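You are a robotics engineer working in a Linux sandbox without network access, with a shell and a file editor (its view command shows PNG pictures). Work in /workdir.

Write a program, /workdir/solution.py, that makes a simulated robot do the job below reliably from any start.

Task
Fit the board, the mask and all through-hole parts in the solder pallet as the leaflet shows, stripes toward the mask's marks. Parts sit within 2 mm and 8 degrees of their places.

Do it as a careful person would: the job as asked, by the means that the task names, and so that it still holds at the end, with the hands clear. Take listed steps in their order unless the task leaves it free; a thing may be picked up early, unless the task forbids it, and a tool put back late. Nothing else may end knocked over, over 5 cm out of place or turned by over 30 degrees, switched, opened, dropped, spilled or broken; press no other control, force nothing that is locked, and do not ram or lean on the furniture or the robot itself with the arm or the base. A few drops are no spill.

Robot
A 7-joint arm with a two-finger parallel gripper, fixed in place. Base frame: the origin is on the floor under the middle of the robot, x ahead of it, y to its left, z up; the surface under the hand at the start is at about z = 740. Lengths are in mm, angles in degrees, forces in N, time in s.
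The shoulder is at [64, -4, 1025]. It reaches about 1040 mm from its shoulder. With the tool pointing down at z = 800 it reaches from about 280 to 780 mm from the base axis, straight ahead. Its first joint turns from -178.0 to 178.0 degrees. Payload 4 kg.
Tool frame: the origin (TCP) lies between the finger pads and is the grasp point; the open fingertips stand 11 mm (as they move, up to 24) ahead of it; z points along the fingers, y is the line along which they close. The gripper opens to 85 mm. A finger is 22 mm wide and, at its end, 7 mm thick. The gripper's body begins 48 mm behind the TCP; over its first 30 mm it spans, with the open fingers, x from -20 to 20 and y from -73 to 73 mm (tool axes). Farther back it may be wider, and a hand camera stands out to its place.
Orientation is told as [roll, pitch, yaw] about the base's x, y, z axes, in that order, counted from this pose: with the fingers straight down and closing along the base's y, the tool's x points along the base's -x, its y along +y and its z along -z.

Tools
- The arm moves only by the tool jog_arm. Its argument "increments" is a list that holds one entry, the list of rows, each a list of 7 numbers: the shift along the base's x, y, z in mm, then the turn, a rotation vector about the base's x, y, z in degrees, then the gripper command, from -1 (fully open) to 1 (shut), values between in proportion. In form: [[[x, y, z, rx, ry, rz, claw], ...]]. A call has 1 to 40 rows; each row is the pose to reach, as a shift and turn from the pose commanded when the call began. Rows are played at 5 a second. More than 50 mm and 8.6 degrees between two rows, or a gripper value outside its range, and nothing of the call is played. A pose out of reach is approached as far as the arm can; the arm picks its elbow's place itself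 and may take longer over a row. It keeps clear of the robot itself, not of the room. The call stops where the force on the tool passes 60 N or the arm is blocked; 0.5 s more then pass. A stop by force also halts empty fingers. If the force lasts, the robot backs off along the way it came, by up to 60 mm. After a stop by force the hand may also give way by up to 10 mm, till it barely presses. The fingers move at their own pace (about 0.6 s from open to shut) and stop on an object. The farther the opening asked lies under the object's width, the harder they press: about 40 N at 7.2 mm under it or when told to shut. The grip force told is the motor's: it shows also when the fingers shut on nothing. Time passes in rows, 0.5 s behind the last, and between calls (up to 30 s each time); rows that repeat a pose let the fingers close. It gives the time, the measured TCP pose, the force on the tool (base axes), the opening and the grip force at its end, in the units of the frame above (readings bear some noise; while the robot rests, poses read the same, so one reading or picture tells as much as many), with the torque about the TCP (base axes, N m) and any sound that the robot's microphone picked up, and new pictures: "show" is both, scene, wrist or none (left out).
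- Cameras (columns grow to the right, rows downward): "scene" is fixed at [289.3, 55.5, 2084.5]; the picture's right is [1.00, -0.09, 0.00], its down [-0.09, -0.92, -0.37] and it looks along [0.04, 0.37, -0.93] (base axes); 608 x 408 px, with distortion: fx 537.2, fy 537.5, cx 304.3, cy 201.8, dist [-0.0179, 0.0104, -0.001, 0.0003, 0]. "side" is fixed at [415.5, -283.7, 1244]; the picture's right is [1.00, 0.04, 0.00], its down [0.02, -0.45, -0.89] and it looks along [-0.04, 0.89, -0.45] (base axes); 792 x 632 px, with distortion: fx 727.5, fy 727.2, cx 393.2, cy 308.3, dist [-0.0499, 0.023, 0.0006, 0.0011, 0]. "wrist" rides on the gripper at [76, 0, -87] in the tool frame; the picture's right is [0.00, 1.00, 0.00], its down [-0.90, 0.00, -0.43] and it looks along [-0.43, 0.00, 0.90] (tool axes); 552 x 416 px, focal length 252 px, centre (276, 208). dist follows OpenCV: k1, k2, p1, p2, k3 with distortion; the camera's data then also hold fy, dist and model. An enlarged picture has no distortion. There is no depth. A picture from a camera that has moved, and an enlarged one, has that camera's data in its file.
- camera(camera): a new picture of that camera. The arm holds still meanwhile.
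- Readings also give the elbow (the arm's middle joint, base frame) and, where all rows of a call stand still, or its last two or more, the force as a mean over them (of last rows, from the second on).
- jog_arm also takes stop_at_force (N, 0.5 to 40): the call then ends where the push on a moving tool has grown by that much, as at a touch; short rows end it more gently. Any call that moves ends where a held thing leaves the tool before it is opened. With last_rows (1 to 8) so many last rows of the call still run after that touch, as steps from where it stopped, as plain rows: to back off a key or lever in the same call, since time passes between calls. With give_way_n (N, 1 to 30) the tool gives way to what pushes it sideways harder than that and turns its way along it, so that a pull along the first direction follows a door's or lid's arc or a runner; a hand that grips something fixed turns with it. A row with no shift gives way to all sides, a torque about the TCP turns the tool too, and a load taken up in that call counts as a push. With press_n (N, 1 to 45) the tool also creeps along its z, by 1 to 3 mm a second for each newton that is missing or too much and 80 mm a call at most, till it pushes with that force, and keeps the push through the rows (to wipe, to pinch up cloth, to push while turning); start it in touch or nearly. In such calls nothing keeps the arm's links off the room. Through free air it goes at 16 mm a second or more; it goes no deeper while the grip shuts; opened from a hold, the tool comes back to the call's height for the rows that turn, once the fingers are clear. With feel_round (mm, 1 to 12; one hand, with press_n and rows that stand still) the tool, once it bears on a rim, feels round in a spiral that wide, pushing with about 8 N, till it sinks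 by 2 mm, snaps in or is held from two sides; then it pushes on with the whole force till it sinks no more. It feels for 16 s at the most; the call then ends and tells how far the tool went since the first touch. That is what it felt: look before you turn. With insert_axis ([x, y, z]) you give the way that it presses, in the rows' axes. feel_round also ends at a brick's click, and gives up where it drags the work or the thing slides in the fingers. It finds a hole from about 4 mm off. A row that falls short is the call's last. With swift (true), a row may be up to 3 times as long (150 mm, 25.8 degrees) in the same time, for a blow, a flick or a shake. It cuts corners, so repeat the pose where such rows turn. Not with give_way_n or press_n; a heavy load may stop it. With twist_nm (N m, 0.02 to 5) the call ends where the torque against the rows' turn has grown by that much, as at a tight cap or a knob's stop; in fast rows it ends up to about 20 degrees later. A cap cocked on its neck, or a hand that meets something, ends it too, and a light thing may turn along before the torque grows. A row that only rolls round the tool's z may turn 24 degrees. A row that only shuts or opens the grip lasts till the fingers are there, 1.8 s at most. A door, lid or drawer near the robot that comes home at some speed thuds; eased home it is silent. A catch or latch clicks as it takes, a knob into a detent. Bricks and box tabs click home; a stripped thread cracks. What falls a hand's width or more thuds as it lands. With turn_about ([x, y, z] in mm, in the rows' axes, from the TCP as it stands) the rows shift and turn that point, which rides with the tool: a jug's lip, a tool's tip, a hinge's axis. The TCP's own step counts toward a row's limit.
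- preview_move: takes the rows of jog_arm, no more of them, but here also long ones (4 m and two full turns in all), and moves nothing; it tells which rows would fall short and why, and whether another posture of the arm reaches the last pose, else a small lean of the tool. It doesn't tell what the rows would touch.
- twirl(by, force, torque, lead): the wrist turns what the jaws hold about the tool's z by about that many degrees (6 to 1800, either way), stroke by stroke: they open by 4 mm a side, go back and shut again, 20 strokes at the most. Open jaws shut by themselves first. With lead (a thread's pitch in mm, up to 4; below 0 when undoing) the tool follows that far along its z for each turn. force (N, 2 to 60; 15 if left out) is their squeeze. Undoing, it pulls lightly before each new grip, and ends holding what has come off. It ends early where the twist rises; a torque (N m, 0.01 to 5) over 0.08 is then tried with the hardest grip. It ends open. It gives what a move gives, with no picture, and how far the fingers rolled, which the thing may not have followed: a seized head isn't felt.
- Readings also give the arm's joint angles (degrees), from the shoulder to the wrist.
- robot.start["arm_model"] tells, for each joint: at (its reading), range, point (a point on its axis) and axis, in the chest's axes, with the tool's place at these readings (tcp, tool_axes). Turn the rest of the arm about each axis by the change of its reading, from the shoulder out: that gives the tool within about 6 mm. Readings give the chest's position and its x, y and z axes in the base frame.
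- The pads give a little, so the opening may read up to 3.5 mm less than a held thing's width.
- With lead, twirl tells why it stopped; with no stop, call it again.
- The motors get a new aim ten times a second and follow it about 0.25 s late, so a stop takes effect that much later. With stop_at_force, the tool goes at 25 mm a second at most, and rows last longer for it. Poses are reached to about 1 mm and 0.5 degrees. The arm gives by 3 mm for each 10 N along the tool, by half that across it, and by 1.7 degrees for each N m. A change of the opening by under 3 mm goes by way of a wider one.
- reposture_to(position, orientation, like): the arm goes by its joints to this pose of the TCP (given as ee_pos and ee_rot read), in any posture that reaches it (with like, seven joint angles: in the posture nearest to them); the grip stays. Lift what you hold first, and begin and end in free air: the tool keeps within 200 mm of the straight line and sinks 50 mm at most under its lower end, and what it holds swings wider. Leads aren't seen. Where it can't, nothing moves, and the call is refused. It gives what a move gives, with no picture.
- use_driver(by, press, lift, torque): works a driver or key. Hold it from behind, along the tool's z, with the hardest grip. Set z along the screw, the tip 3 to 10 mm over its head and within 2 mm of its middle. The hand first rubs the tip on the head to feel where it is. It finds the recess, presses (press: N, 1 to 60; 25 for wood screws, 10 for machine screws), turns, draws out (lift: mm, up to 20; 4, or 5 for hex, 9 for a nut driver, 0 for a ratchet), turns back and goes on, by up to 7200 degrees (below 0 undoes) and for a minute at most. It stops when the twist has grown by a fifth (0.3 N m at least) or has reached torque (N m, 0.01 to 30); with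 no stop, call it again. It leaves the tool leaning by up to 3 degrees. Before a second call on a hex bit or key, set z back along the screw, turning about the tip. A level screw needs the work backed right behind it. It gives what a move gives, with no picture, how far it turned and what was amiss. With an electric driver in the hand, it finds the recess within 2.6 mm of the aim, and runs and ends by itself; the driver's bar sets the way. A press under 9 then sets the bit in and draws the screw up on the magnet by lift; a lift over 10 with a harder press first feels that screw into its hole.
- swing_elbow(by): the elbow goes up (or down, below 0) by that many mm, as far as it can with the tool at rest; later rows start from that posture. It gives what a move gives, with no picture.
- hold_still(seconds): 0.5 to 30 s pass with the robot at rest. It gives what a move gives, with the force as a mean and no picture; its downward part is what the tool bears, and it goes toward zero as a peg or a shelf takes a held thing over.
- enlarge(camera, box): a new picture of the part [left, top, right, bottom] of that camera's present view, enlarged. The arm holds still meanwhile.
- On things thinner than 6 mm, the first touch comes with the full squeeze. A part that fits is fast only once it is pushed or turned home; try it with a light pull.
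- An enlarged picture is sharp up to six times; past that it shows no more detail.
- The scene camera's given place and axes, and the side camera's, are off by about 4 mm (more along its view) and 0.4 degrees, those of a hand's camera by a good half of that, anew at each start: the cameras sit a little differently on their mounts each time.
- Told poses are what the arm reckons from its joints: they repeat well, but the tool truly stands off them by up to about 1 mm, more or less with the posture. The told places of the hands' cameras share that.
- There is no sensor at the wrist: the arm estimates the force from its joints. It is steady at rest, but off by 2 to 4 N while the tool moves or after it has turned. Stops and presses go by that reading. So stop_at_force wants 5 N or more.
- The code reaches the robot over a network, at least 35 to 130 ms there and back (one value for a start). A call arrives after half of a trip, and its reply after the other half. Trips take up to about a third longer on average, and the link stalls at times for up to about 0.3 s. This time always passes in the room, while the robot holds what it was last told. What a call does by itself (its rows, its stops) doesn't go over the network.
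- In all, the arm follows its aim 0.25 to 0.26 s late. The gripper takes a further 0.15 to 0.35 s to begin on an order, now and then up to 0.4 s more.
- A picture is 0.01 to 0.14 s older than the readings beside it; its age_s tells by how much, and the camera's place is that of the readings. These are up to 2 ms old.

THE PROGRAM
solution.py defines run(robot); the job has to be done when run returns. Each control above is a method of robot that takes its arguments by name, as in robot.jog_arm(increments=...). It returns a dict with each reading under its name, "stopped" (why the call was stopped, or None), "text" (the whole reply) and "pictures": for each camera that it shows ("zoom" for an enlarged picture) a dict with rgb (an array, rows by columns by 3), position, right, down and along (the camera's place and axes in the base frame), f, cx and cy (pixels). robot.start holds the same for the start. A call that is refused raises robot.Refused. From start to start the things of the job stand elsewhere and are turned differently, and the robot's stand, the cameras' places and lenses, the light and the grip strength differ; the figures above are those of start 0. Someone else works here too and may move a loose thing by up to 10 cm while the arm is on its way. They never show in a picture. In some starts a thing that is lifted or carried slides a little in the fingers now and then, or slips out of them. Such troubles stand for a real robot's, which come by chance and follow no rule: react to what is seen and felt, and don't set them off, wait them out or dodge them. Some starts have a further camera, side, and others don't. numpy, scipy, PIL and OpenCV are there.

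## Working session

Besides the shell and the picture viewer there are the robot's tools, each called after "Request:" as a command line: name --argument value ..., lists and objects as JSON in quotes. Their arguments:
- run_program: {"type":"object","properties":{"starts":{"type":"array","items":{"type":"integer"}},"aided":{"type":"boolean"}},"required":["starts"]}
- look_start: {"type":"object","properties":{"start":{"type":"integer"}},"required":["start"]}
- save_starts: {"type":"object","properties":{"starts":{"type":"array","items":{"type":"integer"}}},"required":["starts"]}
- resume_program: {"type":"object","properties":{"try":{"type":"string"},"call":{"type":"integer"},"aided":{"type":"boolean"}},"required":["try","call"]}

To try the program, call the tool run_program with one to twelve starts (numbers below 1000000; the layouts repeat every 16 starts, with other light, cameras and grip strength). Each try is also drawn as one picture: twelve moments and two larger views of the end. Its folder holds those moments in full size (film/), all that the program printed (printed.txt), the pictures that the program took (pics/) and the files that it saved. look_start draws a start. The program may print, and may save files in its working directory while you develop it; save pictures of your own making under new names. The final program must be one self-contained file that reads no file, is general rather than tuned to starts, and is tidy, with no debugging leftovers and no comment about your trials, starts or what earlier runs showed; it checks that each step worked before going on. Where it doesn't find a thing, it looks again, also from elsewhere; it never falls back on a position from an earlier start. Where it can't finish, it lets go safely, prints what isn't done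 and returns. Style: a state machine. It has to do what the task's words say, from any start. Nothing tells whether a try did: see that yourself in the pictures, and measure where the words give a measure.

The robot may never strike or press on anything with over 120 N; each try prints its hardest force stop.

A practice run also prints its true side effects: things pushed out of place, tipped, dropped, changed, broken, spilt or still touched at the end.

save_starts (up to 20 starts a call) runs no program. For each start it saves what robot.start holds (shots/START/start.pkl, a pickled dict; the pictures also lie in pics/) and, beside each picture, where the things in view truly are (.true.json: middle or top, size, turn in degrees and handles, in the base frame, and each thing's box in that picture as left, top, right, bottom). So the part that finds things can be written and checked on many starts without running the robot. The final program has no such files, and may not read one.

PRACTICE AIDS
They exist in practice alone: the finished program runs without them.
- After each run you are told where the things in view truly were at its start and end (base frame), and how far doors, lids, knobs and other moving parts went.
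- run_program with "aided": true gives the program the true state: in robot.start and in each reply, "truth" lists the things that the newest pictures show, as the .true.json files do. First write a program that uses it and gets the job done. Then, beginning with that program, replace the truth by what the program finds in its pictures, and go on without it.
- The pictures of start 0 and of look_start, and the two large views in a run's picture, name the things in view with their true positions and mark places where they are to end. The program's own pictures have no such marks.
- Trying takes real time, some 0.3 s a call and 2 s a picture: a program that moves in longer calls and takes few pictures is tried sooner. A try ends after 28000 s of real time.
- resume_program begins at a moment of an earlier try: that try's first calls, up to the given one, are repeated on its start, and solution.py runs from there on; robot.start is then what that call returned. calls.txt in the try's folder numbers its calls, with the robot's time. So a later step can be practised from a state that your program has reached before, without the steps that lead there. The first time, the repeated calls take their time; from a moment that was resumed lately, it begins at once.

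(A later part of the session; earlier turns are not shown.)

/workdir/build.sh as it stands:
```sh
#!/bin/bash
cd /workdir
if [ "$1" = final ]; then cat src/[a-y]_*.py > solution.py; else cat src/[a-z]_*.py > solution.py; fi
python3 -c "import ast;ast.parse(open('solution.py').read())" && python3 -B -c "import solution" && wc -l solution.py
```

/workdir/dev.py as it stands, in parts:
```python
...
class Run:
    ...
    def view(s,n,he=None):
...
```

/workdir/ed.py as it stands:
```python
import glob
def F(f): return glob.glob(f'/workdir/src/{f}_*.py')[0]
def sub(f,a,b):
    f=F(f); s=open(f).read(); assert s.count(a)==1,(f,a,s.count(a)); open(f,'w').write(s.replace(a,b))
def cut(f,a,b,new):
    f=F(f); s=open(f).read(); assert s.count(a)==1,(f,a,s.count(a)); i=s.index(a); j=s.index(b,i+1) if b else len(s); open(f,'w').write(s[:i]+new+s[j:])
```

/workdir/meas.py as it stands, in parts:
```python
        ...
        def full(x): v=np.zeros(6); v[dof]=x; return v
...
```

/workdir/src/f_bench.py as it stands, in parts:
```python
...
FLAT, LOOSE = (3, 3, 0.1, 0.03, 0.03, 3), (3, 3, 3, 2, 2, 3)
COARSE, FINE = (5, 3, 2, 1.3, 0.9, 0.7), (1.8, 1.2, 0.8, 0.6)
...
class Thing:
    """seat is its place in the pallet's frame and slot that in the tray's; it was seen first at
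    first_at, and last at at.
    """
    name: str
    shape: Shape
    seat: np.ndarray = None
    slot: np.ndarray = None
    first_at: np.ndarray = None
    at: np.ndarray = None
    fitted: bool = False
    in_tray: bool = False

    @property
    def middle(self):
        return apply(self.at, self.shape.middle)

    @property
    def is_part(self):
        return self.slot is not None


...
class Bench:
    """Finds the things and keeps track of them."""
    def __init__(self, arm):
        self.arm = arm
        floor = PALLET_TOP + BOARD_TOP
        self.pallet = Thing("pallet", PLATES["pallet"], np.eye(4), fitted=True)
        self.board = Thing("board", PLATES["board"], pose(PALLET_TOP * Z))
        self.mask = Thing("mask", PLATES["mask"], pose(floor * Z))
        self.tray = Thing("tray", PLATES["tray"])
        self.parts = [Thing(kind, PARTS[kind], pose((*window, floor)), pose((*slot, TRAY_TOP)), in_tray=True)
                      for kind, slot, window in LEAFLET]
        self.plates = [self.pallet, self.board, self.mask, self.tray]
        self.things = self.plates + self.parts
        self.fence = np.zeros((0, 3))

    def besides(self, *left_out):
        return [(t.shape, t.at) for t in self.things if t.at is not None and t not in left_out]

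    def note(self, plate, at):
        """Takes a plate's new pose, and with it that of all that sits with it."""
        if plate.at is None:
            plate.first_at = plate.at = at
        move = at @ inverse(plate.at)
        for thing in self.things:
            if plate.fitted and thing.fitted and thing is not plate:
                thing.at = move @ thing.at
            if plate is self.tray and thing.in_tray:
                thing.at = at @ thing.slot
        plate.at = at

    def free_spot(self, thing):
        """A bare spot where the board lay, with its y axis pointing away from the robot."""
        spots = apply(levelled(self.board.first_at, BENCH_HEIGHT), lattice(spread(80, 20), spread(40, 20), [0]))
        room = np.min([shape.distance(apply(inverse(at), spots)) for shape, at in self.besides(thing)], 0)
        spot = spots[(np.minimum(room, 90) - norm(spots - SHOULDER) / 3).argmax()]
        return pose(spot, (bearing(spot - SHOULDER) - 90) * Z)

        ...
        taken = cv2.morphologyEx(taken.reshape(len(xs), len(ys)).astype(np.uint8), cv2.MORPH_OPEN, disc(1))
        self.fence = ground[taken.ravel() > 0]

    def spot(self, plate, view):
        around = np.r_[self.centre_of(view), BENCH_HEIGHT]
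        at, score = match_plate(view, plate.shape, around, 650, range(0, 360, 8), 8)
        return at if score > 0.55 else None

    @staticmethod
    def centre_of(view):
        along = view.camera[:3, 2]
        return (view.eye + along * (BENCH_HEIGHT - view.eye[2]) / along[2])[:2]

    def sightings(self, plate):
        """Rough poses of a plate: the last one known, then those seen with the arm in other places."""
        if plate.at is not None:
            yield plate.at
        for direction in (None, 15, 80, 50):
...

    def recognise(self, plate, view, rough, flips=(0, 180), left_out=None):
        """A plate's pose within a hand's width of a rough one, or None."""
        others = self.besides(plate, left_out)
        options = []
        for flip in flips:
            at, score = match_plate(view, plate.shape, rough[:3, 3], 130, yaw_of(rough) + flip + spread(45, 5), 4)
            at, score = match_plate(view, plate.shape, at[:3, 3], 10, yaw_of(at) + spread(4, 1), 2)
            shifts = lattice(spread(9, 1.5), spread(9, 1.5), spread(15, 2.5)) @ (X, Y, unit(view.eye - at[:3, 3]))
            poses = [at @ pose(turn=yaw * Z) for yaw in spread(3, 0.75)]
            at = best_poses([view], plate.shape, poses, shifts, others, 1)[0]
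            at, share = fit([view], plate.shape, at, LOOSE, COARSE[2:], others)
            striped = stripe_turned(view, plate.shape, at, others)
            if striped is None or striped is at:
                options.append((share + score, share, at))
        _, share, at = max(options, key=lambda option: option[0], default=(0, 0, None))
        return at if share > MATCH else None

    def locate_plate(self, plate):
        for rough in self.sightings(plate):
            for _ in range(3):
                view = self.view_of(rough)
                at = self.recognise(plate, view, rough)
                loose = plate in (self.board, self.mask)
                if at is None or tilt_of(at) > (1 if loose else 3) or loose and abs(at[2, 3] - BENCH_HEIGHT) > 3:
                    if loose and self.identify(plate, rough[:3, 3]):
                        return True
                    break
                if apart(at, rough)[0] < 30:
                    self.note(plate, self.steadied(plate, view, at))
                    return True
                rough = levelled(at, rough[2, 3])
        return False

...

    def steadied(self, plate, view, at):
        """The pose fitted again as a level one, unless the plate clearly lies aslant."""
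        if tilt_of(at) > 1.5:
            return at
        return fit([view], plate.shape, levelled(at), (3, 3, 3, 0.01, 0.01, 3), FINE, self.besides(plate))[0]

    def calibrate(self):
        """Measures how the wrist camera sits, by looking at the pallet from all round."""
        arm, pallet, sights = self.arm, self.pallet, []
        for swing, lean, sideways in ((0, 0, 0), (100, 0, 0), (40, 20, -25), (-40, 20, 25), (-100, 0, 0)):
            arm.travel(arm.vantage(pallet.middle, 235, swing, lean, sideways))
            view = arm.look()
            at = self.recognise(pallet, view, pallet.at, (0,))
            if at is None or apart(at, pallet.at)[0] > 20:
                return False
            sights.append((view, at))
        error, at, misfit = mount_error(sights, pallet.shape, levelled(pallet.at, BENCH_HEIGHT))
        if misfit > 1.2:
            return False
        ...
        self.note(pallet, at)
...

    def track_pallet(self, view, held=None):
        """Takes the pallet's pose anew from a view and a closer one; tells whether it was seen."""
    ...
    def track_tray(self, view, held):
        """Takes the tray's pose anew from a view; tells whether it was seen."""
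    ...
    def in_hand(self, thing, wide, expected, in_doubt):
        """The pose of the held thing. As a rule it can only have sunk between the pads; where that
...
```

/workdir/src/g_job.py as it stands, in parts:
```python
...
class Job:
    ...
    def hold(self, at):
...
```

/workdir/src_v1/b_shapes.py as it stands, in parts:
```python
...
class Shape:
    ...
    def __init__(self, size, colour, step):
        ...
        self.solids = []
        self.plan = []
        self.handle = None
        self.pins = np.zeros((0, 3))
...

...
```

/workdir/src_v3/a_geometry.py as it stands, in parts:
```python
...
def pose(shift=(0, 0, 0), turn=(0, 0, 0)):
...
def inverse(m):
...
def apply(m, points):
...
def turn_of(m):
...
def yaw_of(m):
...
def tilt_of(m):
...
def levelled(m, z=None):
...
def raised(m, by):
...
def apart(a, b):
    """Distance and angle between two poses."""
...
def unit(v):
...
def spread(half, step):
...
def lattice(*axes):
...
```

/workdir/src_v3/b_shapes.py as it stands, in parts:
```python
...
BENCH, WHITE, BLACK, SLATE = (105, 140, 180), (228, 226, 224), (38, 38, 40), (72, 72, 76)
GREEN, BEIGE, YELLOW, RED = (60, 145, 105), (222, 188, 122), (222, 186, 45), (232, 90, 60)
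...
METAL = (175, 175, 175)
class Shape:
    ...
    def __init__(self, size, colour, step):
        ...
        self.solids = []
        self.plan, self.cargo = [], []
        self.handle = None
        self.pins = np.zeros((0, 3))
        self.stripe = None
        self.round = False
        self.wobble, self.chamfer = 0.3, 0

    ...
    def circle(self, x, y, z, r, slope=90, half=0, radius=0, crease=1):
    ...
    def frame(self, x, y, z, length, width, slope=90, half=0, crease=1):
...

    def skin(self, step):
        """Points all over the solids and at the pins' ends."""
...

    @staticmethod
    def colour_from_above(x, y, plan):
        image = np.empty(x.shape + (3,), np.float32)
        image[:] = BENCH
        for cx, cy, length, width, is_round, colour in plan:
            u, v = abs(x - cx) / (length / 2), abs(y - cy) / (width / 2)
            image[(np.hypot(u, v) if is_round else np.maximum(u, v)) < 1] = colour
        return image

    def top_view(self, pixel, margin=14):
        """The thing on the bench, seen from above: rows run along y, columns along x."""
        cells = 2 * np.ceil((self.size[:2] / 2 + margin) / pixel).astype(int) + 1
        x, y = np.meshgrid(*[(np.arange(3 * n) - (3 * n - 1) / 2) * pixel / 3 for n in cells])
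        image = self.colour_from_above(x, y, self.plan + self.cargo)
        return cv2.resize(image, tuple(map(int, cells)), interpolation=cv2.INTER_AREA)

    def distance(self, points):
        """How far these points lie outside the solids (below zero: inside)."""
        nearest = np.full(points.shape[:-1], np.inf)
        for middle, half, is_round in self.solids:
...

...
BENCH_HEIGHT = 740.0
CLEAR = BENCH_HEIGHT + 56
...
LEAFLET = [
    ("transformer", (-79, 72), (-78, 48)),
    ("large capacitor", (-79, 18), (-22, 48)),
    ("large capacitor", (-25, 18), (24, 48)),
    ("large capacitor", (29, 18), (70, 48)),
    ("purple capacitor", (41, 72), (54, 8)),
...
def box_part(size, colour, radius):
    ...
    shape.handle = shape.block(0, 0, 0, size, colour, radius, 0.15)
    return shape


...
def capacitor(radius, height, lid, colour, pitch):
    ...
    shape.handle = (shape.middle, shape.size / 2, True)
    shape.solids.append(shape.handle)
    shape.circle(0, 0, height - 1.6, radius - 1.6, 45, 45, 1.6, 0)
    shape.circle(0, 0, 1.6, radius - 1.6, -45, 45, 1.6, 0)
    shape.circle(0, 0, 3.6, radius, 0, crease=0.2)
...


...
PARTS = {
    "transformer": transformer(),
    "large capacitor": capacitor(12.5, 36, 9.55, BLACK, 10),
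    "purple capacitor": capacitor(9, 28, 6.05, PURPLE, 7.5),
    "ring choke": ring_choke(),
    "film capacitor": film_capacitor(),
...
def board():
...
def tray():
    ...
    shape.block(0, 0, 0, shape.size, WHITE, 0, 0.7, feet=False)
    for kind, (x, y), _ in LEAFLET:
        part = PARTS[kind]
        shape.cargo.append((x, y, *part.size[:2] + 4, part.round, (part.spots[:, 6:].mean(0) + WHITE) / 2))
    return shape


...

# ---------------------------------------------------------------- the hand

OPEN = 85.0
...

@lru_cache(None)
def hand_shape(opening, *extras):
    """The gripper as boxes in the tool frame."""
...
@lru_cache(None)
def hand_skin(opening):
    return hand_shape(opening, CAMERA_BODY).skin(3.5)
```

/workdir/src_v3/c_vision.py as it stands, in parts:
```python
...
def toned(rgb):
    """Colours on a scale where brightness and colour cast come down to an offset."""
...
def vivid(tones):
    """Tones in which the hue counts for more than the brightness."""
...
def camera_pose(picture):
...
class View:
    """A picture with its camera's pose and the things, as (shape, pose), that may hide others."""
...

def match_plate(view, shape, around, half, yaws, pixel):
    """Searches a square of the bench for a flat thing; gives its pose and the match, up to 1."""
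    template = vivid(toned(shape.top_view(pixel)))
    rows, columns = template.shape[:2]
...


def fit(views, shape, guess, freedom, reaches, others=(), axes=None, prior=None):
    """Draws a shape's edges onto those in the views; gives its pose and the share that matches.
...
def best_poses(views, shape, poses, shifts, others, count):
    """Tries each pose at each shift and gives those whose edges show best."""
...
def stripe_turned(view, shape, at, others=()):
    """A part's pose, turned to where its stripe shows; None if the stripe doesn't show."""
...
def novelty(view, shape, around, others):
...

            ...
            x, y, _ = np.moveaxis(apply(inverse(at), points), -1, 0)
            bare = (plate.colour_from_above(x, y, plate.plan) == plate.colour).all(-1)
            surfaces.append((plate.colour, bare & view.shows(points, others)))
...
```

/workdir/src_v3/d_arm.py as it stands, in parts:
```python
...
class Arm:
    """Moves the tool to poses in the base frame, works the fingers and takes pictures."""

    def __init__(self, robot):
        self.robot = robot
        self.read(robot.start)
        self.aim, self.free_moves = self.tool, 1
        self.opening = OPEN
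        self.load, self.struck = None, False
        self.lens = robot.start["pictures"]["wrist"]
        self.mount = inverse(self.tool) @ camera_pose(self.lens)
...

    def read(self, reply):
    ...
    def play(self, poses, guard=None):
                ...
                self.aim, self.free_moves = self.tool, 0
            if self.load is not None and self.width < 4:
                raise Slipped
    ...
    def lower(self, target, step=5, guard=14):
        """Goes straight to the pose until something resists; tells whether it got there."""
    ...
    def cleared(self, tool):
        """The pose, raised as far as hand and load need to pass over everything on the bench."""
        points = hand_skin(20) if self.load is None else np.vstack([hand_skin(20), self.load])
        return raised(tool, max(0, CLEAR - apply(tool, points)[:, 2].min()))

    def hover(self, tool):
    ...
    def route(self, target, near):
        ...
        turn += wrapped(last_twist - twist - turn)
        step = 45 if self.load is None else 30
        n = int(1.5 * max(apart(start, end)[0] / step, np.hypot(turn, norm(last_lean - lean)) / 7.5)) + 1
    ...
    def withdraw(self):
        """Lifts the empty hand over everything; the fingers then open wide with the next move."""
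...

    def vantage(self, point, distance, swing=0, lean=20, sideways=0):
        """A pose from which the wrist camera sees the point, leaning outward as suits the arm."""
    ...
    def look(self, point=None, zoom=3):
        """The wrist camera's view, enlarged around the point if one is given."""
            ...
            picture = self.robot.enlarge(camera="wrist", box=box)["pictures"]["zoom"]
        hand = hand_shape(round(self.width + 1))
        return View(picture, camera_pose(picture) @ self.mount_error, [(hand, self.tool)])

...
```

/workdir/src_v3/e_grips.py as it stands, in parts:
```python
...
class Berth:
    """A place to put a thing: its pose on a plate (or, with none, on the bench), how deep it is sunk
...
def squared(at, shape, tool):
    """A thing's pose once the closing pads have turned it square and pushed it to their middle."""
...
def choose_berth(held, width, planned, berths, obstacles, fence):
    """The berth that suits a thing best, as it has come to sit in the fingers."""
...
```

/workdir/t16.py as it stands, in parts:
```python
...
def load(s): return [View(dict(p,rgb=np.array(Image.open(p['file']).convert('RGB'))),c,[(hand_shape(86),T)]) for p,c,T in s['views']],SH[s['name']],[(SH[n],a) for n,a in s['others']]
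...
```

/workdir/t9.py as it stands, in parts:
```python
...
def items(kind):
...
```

```bash
cd /workdir && cp -r src src_v4 && cat > e1.py <<'EOF'
from ed import *
# shapes
sub('b','''        self.plan, self.cargo = [], []
''','''        self.plan = []
''')
cut('b','''    @staticmethod
    def colour_from_above''','''    def distance(self''','')
sub('b','''        self.round = False
''','''        self.round, self.lid = False, 0
''')
sub('b','''    shape.solids.append(shape.handle)
    shape.circle(0, 0, height - 1.6''','''    shape.solids.append(shape.handle)
    shape.plan += [(0, 0, 2 * radius, 2 * radius, True, colour), (0, 0, 2 * lid, 2 * lid, True, METAL)]
    shape.circle(0, 0, height - 1.6''')
cut('b','''    for kind, (x, y), _ in LEAFLET:
        part = PARTS[kind]
        shape.cargo''','''    return shape''','')
sub('b','''# ---------------------------------------------------------------- the hand
''','''def colour_from_above(x, y, plan):
    """The colours at these places of a plan: patches, as (x, y, length, width, round, colour), on the bench."""
    image = np.full(x.shape + (3,), BENCH, np.float32)
    for cx, cy, length, width, is_round, colour in plan:
        u, v = abs(x - cx) / (length / 2), abs(y - cy) / (width / 2)
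        image[(np.hypot(u, v) if is_round else np.maximum(u, v)) < 1] = colour
    return image


def top_view(shape, plan, pixel, margin=14):
    """A picture of a plan, a little larger than the shape: rows run along y, columns along x."""
    cells = 2 * np.ceil((shape.size[:2] / 2 + margin) / pixel).astype(int) + 1
    x, y = np.meshgrid(*[(np.arange(3 * n) - (3 * n - 1) / 2) * pixel / 3 for n in cells])
    return cv2.resize(colour_from_above(x, y, plan), tuple(map(int, cells)), interpolation=cv2.INTER_AREA)


# ---------------------------------------------------------------- the hand
''')
sub('c','''def match_plate(view, shape, around, half, yaws, pixel):
    """Searches a square of the bench for a flat thing; gives its pose and the match, up to 1."""
    template = vivid(toned(shape.top_view(pixel)))''','''def match_plate(view, shape, plan, around, half, yaws, pixel):
    """Searches a square of the bench for a flat thing with this plan; gives its pose and the match, up to 1."""
    template = vivid(toned(top_view(shape, plan, pixel)))''')
sub('c','plate.colour_from_above(x, y, plate.plan)','colour_from_above(x, y, plate.plan)')
# arm
sub('d','''        self.load, self.struck = None, False
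''','''        self.load = self.held = None
        self.struck = False
''')
sub('d','''    """Moves the tool to poses in the base frame, works the fingers and takes pictures."""
''','''    """Moves the tool to poses in the base frame, works the fingers and takes pictures.

    load is the shape of what the fingers hold, if anything, and held its pose in the tool frame.
    """
''')
sub('d','''        points = hand_skin(20) if self.load is None else np.vstack([hand_skin(20), self.load])
        return raised(tool, max(0, CLEAR - apply(tool, points)[:, 2].min()))
''','''        return raised(tool, max(0, CLEAR - self.lowest(tool)))

    def lowest(self, tool):
        """The height of the lowest point of hand and load at this pose."""
        heights = [apply(tool, hand_skin(20))[:, 2].min()]
        if self.load:
            heights.append(apply(tool @ self.held, self.load.skin(8))[:, 2].min())
        return min(heights)
''')
sub('b','''    def skin(self, step):''','''    @lru_cache(None)
    def skin(self, step):''')
sub('b','''@lru_cache(None)
def hand_skin''','''def hand_skin''')
sub('d','if self.load is not None and self.width < 4','if self.load and self.width < 4')
sub('d','step = 45 if self.load is None else 30','step = 30 if self.load else 45')
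sub('d','''    def vantage(self''','''    def hold(self, shape, at):
        self.load, self.held = shape, inverse(self.tool) @ at

    def tool_for(self, at):
        """The tool pose that brings the load to this pose."""
        return at @ inverse(self.held)

    def screens(self):
        """What stands before the wrist camera: the hand, then its load."""
        hand = hand_shape(round(self.width + 1)), self.tool
        return [hand, (self.load, self.tool @ self.held)] if self.load else [hand]

    def vantage(self''')
sub('d','''        hand = hand_shape(round(self.width + 1))
        return View(picture, camera_pose(picture) @ self.mount_error, [(hand, self.tool)])''','''        return View(picture, camera_pose(picture) @ self.mount_error, self.screens())''')
# bench
sub('f','''        self.fence = np.zeros((0, 3))

    def besides(self, *left_out):
        return [(t.shape, t.at) for t in self.things if t.at is not None and t not in left_out]
''','''        self.fence = np.zeros((0, 3))
        self.calibrated = False

    def besides(self, *left_out):
        return [(t.shape, t.at) for t in self.things if t.at is not None and t not in left_out]

    def riders(self, plate):
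        """All that moves with a plate, itself included, each with its pose in the plate's frame."""
        if plate.fitted:
            return {thing: inverse(plate.seat) @ thing.seat for thing in self.things if thing.fitted}
        return {plate: np.eye(4), **{part: part.slot for part in self.parts if part.in_tray and plate is self.tray}}

    def plan_of(self, plate):
        """How a plate looks from above as it is loaded now; the fitted mask's windows show the board."""
        return [(x + place[0, 3], y + place[1, 3], *form,
                 GREEN if colour == BENCH and thing is self.mask and thing.fitted else colour)
                for thing, place in self.riders(plate).items() for x, y, *form, colour in thing.shape.plan]
''')
cut('f','''        if plate.at is None:
            plate.first_at = plate.at = at''','''    def free_spot''','''        if plate.first_at is None:
            plate.first_at = at
        for thing, place in self.riders(plate).items():
            thing.at = at @ place

''')
sub('f','''    first_at, and last at at.
''','''    first_at, and last at at, which is None while it is in the hand.
''')
sub('f','match_plate(view, plate.shape, around, 650,','match_plate(view, plate.shape, self.plan_of(plate), around, 650,')
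cut('f','''    def recognise(self''','''        _, share, at = max(options''','''    def recognise(self, plate, view, rough, flips=(0, 180)):
        """A plate's pose within a hand's width of a rough one, or None."""
        shape, plan, riders = plate.shape, self.plan_of(plate), self.riders(plate)
        depth, freedom = (0, FLAT) if plate.fitted and self.calibrated else (15, LOOSE)
        options = []
        for flip in flips:
            at, score = match_plate(view, shape, plan, rough[:3, 3], 130, yaw_of(rough) + flip + spread(45, 5), 4)
            at, score = match_plate(view, shape, plan, at[:3, 3], 10, yaw_of(at) + spread(4, 1), 2)
            others = self.besides(*riders) + [(t.shape, at @ place) for t, place in riders.items() if t is not plate]
            shifts = lattice(spread(9, 1.5), spread(9, 1.5), spread(depth, 2.5)) @ (X, Y, unit(view.eye - at[:3, 3]))
            at = best_poses([view], shape, [at @ pose(turn=yaw * Z) for yaw in spread(3, 0.75)], shifts, others, 1)[0]
            at, share = fit([view], shape, at, freedom, COARSE[2:], others)
            if tilt_of(at) < 1:
                at = fit([view], shape, levelled(at), (*freedom[:3], 0.01, 0.01, 3), FINE, others)[0]
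            striped = stripe_turned(view, shape, at, others)
            if striped is None or striped is at:
                options.append((share + score, share, at))
''')
sub('f','self.note(plate, self.steadied(plate, view, at))','self.note(plate, at)')
cut('f','''    def steadied(''','''    def calibrate(''','')
EOF
sed -n '/def calibrate/,/return True/p' src/f_bench.py; grep -h "fit pallet\|fit tray" runs/017*/log.txt | awk '$1<=20' | awk '{print}' | tr -s ' ' | cut -c1-90 | awk '{ if ($0 ~ /, 0\.[6-9]/) print }' | head -50
```

```text
    def calibrate(self):
        """Measures how the wrist camera sits, by looking at the pallet from all round."""
        arm, pallet, sights = self.arm, self.pallet, []
        for swing, lean, sideways in ((0, 0, 0), (100, 0, 0), (40, 20, -25), (-40, 20, 25), (-100, 0, 0)):
            arm.travel(arm.vantage(pallet.middle, 235, swing, lean, sideways))
            view = arm.look()
            at = self.recognise(pallet, view, pallet.at, (0,))
            if at is None or apart(at, pallet.at)[0] > 20:
                return False
            sights.append((view, at))
        error, at, misfit = mount_error(sights, pallet.shape, levelled(pallet.at, BENCH_HEIGHT))
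        if misfit > 1.2:
            return False
        arm.mount_error = arm.mount_error @ error
        self.note(pallet, at)
        return True
 6 fit pallet = ([299.28 579.89 744.7 ] [ 0.26 -0.19 -41.27], 0.94) d [-0.22 0.1 -0.23] [ 
 6 fit pallet = ([299.28 579.93 744.69] [ -0.25 0.21 138.7 ], 0.81) d [ 0.03 -0.19 -0.23] 
 6 fit pallet = ([299.52 579.89 744.7 ] [ 0. -0. -41.21], 0.94) d [ 0.18 0.16 -0.01] [ 0. 
 8 fit pallet = ([298.68 581.95 743.41] [ 0.18 -0.13 -41.21], 0.95) d [-0.74 -0.15 -1.28] 
 11 fit pallet = ([293.03 578.03 743.65] [ -0.1 0.25 -41.25], 0.97) d [ 0.4 -0.15 1.41] [-
 13 fit pallet = ([293.93 581.07 742.61] [ 0.26 0. -41.12], 0.94) d [ 0.21 -0.21 0.03] [0.
 15 fit pallet = ([302.03 578.3 743.04] [ 0.18 -0.28 -41.36], 0.93) d [0.28 0.45 0.45] [ 0
 17 fit pallet = ([301.35 575.13 743.69] [ -0.05 -0.37 -41.2 ], 0.96) d [ 0.75 -0. 1.44] [
 6 fit pallet = ([306.74 581.34 740.53] [ -0.2 0.14 135.21], 0.72) d [-0.36 0.84 0.53] [-0
 6 fit pallet = ([306.75 581.32 740.54] [ 0.2 -0.12 -44.78], 0.92) d [-0.68 0.21 0.54] [ 0
 6 fit pallet = ([306.91 581.31 740.52] [ 0. -0. -44.73], 0.91) d [ 0.12 0.11 -0.02] [ 0. 
 8 fit pallet = ([307.75 581.85 741.37] [ 0.12 -0.19 -44.78], 0.97) d [-0.49 -0.12 0.84] [
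 11 fit pallet = ([308.69 585.98 741.58] [ 0.09 -0.04 -44.89], 0.97) d [-0.17 -0.06 -1.39]
 13 fit pallet = ([308.01 583.16 742.73] [ 0.21 -0.06 -44.78], 0.95) d [ 0.28 -0.14 0.17] 
 15 fit pallet = ([306.1 581.24 740.02] [ 0.13 -0.21 -44.75], 0.95) d [-0.19 0.43 1.58] [ 
 17 fit pallet = ([303.71 583.25 741.71] [ 0.01 -0.2 -44.79], 0.97) d [0.93 0.1 1.18] [ 0.
 4 fit pallet = ([339.53 628.01 735.53] [ 0.16 -0.16 -54.77], 0.90) d [ 0.63 -0.1 0.45] [ 
 4 fit pallet = ([339.61 628.03 735.46] [ -0.13 0.13 125.23], 0.70) d [ 0.19 -0.79 0.38] [
 4 fit pallet = ([339.69 627.96 735.46] [ 0. -0. -54.73], 0.90) d [ 0.13 0.1 -0.07] [ 0. -
 6 fit pallet = ([339.44 626.36 735.27] [ 0.19 -0.22 -54.69], 0.95) d [-0.3 -0.5 -0.2] [ 0
 9 fit pallet = ([340.53 627.72 735.65] [ 0.17 0.05 -54.75], 0.96) d [-0.68 -0.47 0.19] [ 
 11 fit pallet = ([342. 627.24 736.22] [ 0.37 0.05 -54.64], 0.96) d [-0.12 -0.05 0.76] [0.
 13 fit pallet = ([337.8 628.68 735.87] [ -0. -0.28 -54.73], 0.95) d [-0.54 -0.36 0.41] [-
 15 fit pallet = ([338.53 627.35 735.88] [ -0.02 -0.18 -54.7 ], 0.94) d [0.33 0.49 0.42] [
 17 fit tray = ([544.29 394.93 740.21] [ 0.04 0.02 -52.43], 0.98) d [-0.63 0.06 0.21] [ 0.
 17 fit tray = ([544.29 394.93 740.21] [ -0.04 -0.02 127.57], 0.98) d [ 0.56 -0.13 0.21] [
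 17 fit tray = ([544.31 394.96 740.21] [ 0. 0. -52.43], 0.98) d [-0.01 0.03 0. ] [ 0. 0. -
 6 fit pallet = ([330.08 610.62 743.13] [ 0.04 0.1 -39.83], 0.91) d [-0.03 0.16 0.68] [0.0
 6 fit pallet = ([330.09 610.67 743.13] [ -0.02 -0.07 140.15], 0.78) d [ 0.08 -0.06 0.66] 
 6 fit pallet = ([330.01 610.68 743.17] [ 0. 0. -39.86], 0.90) d [-0.09 0. 0.03] [ 0. 0. -
 8 fit pallet = ([330.38 611.87 743.2 ] [ -0. -0.11 -39.83], 0.94) d [ 0.89 -0.26 0.04] [-
 11 fit pallet = ([328.86 611.85 743.45] [ -0.18 0.05 -39.9 ], 0.96) d [-0.15 0.55 0.28] [
 13 fit pallet = ([328.4 611.58 742.92] [ 0.2 0.21 -39.76], 0.94) d [-0.7 -0.31 -0.25] [0.
 17 fit pallet = ([331.18 609.85 742.62] [ -0.14 -0.05 -39.8 ], 0.93) d [-0.57 0.11 -0.55]
 19 fit pallet = ([330. 609.71 743.67] [ 0.01 -0.25 -39.89], 0.93) d [ 0.09 -0.29 0.5 ] [ 
 4 fit pallet = ([297.11 595.23 738.35] [ 0.23 0.02 -45.45], 0.94) d [0.35 0.41 0.82] [0.2
 4 fit pallet = ([297.12 595.28 738.35] [ -0.22 0.02 134.53], 0.82) d [-0.11 -0.52 0.81] [
 4 fit pallet = ([297.17 595.31 738.4 ] [ 0. 0. -45.45], 0.94) d [-0.01 0.1 0.05] [ 0. 0. 
 6 fit pallet = ([297.16 595.42 738.44] [ 0.2 -0.03 -45.38], 0.95) d [0.16 0.1 0.04] [ 0.2
 9 fit pallet = ([295.07 596.51 738.21] [ -0.15 0.09 -45.47], 0.97) d [ 0.03 -0.61 -0.19] 
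 11 fit pallet = ([297.08 596.73 739.25] [ 0.24 0.23 -45.29], 0.94) d [ 0.6 -0.05 0.85] [ 
 13 fit pallet = ([296.36 595.04 738.2 ] [ 0.1 -0.07 -45.5 ], 0.94) d [ 0.69 0.17 -0.2 ] [
 15 fit pallet = ([295.73 593.89 738.69] [ 0.06 -0.24 -45.41], 0.95) d [-0.36 -0.07 0.29] 
 17 fit tray = ([501.28 323.67 740.55] [ 0.03 0.02 -27.88], 0.99) d [0.03 0.39 0.55] [ 0.0
 17 fit tray = ([501.28 323.67 740.55] [ -0.02 -0.02 152.12], 0.99) d [ 0.01 -0.39 0.55] [
 17 fit tray = ([501.27 323.7 740.55] [ 0. 0. -27.88], 0.99) d [-0.02 0.02 -0. ] [ 0. 0. -
 8 fit pallet = ([310.36 605.29 740.19] [ -0.01 0.13 -55.6 ], 0.91) d [0.87 0.16 0.19] [-0
 8 fit pallet = ([310.48 605.34 740.1 ] [ 0.06 -0.16 124.4 ], 0.71) d [-0.9 -0.28 0.1 ] [ 
 8 fit pallet = ([310.28 605.35 740.27] [ -0. 0. -55.63], 0.90) d [-0.09 -0.04 0.08] [-0. 
 10 fit pallet = ([310.5 604.36 740.05] [ -0.12 0.02 -55.58], 0.96) d [ 0.35 -0.44 -0.22] 
```

```bash
cd /workdir && python3 - <<'EOF'
s=open('e1.py').read()
s=s.replace('''            if tilt_of(at) < 1:
                at = fit([view], shape, levelled(at), (*freedom[:3], 0.01, 0.01, 3), FINE, others)[0]
''','')
s=s[:s.index("sub('f','self.note(plate, self.steadied")]
s+='''
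sub('f',"""        return fit([view], plate.shape, levelled(at), (3, 3, 3, 0.01, 0.01, 3), FINE, self.besides(plate))[0]
""","""        freedom = FLAT if self.height_known(plate) else LEVEL
        return fit([view], plate.shape, levelled(at), freedom, FINE, self.around(plate, at))[0]
""")
sub('f','FLAT, LOOSE = (3, 3, 0.1, 0.03, 0.03, 3), (3, 3, 3, 2, 2, 3)','FLAT, LEVEL, LOOSE = (3, 3, 0.1, 0.03, 0.03, 3), (3, 3, 3, 0.01, 0.01, 3), (3, 3, 3, 2, 2, 3)')
sub('f','(0, FLAT) if plate.fitted and self.calibrated else','(0, FLAT) if self.height_known(plate) else')
sub('f','others = self.besides(*riders) + [(t.shape, at @ place) for t, place in riders.items() if t is not plate]','others = self.around(plate, at)')
sub('f','shape, plan, riders = plate.shape, self.plan_of(plate), self.riders(plate)','shape, plan = plate.shape, self.plan_of(plate)')
sub('f',"""    def plan_of(self""",\'\'\'    def around(self, plate, at):
        """All the other things, as they stand if the plate has this pose."""
        riders = self.riders(plate)
        return self.besides(*riders) + [(t.shape, at @ place) for t, place in riders.items() if t is not plate]

    def height_known(self, plate):
        return plate.fitted and self.calibrated

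    def plan_of(self\'\'\')
sub('f',"""        arm.mount_error = arm.mount_error @ error
""","""        arm.mount_error, self.calibrated = arm.mount_error @ error, True
""")
sub('f','def track_pallet(self, view, held=None):','def track_pallet(self, view):')
sub('f',"""        others = self.besides(guide, held)
        at, share = fit([view], guide.shape, guide.at, FLAT, COARSE[1:], others)
""","""        at, share = fit([view], guide.shape, guide.at, FLAT, COARSE[1:], self.besides(guide))
""")
sub('f','guide.at, (0,), held)','guide.at, (0,))')
sub('f',"""        close = self.arm.look(at[:3, 3], 2)
        close.screens = view.screens
        at, share = fit([view, close], guide.shape, levelled(at, guide.at[2, 3]), FLAT, FINE, others)
""","""        views = view, self.arm.look(at[:3, 3], 2)
        at, share = fit(views, guide.shape, levelled(at, guide.at[2, 3]), FLAT, FINE, self.around(guide, at))
""")
sub('f','def track_tray(self, view, held):','def track_tray(self, view):')
sub('f','self.besides(tray, held))','self.besides(tray))')
sub('f','def in_hand(self, thing, wide, expected, in_doubt):','def in_hand(self, thing, view, in_doubt):')
sub('f',"""        shape, tool = thing.shape, self.arm.tool
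        pivot = apply(expected, shape.handle[0])
        close = self.arm.look(pivot) if thing.is_part else wide
""","""        shape, tool, wide = thing.shape, self.arm.tool, view.of_load()
        expected = tool @ self.arm.held
        pivot = apply(expected, shape.handle[0])
        close = self.arm.look(pivot).of_load() if thing.is_part else wide
""")
sub('c',"""    def project(self""",\'\'\'    def of_load(self):
        """The same view with only the hand as a screen."""
        view = copy(self)
        view.screens = self.screens[:1]
        return view

    def project(self\'\'\')
sub('a','from dataclasses','from copy import copy\\nfrom dataclasses')
# job
sub('g','self.thing = self.grip = self.berth = self.held = None','self.thing = self.grip = self.berth = self.origin = None')
cut('g','    def hold(self, at):','    def height_left','')
import re
p=F('g'); t=open(p).read()
t=t.replace('self.arm.tool[2, 3] - self.tool_for','self.arm.tool[2, 3] - self.arm.tool_for').replace('self.tool_for(','arm.tool_for(').replace('arm.tool @ self.held','arm.tool @ arm.held')
open(p,'w').write(t)
sub('g',"""        self.hold(squared(thing.at, thing.shape, arm.tool))
        thing.in_tray, self.inspected, self.jams = False, False, 0
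""","""        arm.hold(thing.shape, squared(thing.at, thing.shape, arm.tool))
        self.origin, self.inspected, self.jams = Berth(None, thing.at, 0, 1), False, 0
        thing.at, thing.in_tray = None, False
""")
cut('g',"        view, aimed = arm.look(), self.berth.at","        return self.carry if apart(aimed","""        view, aimed, plate = arm.look(), self.berth.at, self.berth.plate
        arm.hold(thing.shape, bench.in_hand(thing, view, self.jams > 0))
        view.screens = arm.screens()
        track = bench.track_tray if plate is bench.tray else bench.track_pallet
        if plate and not track(view) and not bench.locate_plate(plate):
            return self.put_back
        self.berth = choose_berth(arm.held, round(arm.width), self.berth, self.berths, bench.besides(), bench.fence)
""")
sub('g',"""        return self.carry if self.jams < 6 else self.set_down
""",\'\'\'        return self.carry if self.jams < 5 else self.put_back

    def put_back(self):
        """Makes for the place where the thing was picked up."""
        if self.berth is self.origin:
            return self.set_down
        self.berth, self.berths, self.jams = self.origin, [self.origin], 1
        self.attempts[self.thing] += 2
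        return self.carry
\'\'\')
sub('g',"""        return self.locate if self.berth.detour else self.verify
""",\'\'\'        return self.review if self.berth is self.origin else self.locate if self.berth.detour else self.verify

    def review(self):
        """Finds the pallet anew, with nothing in the hand to hide it."""
        self.arm.withdraw()
        return self.locate if self.bench.locate_plate(self.bench.pallet) else self.retire
\'\'\')
sub('g','if self.arm.load is not None:','if self.arm.load:')
sub('g',"""        if arm.load is not None:
            height = apply(arm.tool, arm.load)[:, 2].min() - BENCH_HEIGHT
            arm.lower(raised(arm.tool, -height - 2), 3, 10)
""","""        if arm.load:
            arm.lower(raised(arm.tool, BENCH_HEIGHT - 2 - arm.lowest(arm.tool)), 3, 10)
""")
sub('z',"extra = f'slid {(apply(r, c) - apply(a[3], c)) @ T[:3, :3]} {turn_of(r @ inverse(a[3])) @ T[:3, :3]}'","e = T @ a[0].arm.held; extra = f'slid {(apply(r, c) - apply(e, c)) @ T[:3, :3]} {turn_of(r @ inverse(e)) @ T[:3, :3]}'")
sub('z',"back_off set_down'","back_off set_down put_back review'")
'''
open('e1.py','w').write(s)
EOF
python3 e1.py && ./build.sh && cat > t23.py <<'EOF'
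from dev import *
class A: pass
b=Bench(A())
for d in sorted(glob.glob('runs/01[78]*')):
    m=re.match(r'runs/(\d+)_start(\d+)',d); r=Run(f'{m[1]}.{m[2]}'); v=r.view(1)
    old=[l for l in r.log if re.match(r'\s+1 +match_plate',l)]
    out=[]
    for p,l in zip(b.plates,old):
        if p is not b.tray: continue
        at,s=match_plate(v,p.shape,b.plan_of(p),np.r_[b.centre_of(v),740],650,range(0,360,8),8)
        print(d,f'{s:.2f}',l.split('],')[1][:6],np.round(apart(at,r.pose(l))),end=' | ')
    ls=[l for l in r.log if 'match_plate tray' in l][1:]
    n=int(ls[-1].split()[0]); n=min(int(l.split()[0]) for l in r.log if 'locate_plate tray' in l); ls=[l for l in ls if int(l.split()[0])==n]; v=r.view(n)
    for l in ls[1::2]:
        a=r.pose(l); at,s=match_plate(v,b.tray.shape,b.plan_of(b.tray),a[:3,3],30,yaw_of(a)+spread(10,2),4); print(f'{s:.2f}',l.split('],')[1][:6],np.round(apart(at,a)),end=' ')
    print()
EOF
python3 t23.py
```

```text
2059 solution.py
runs/017_start100 0.77  0.80) [0. 0.] | 0.75  0.73) [0. 0.] 0.42  0.51) [0. 0.] 
runs/017_start101 0.86  0.91) [0. 0.] | 0.76  0.74) [0. 0.] 0.43  0.52) [0. 0.] 
runs/017_start103 0.79  0.85) [0. 0.] | 0.76  0.76) [0. 0.] 0.43  0.55) [0. 0.] 
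runs/017_start104 0.79  0.79) [0. 0.] | 0.78  0.77) [0. 0.] 0.43  0.55) [0. 0.] 
runs/017_start106 0.80  0.84) [0. 0.] | 0.78  0.77) [0. 0.] 0.45  0.56) [0. 0.] 
runs/017_start11 0.85  0.84) [0. 0.] | 0.78  0.80) [0. 0.] 0.47  0.60) [0. 0.] 
runs/017_start111 0.83  0.87) [0. 0.] | 0.77  0.77) [0. 0.] 0.44  0.55) [0. 0.] 
runs/017_start12 0.86  0.87) [0. 0.] | 0.76  0.76) [0. 0.] 0.43  0.54) [0. 0.] 
runs/017_start2 0.83  0.85) [0. 0.] | 0.79  0.79) [0. 0.] 0.46  0.58) [0. 0.] 
runs/017_start6 0.86  0.87) [0. 0.] | 0.77  0.75) [0. 0.] 0.43  0.53) [0. 0.] 
runs/018_start113 0.80  0.82) [0. 0.] | 0.74  0.72) [0. 0.] 0.38  0.49) [0. 0.] 
runs/018_start115 0.84  0.86) [0. 0.] | 0.76  0.76) [0. 0.] 0.44  0.55) [0. 0.] 
runs/018_start121 0.83  0.86) [0. 0.] | 0.74  0.71) [0. 0.] 0.39  0.49) [0. 0.] 
```

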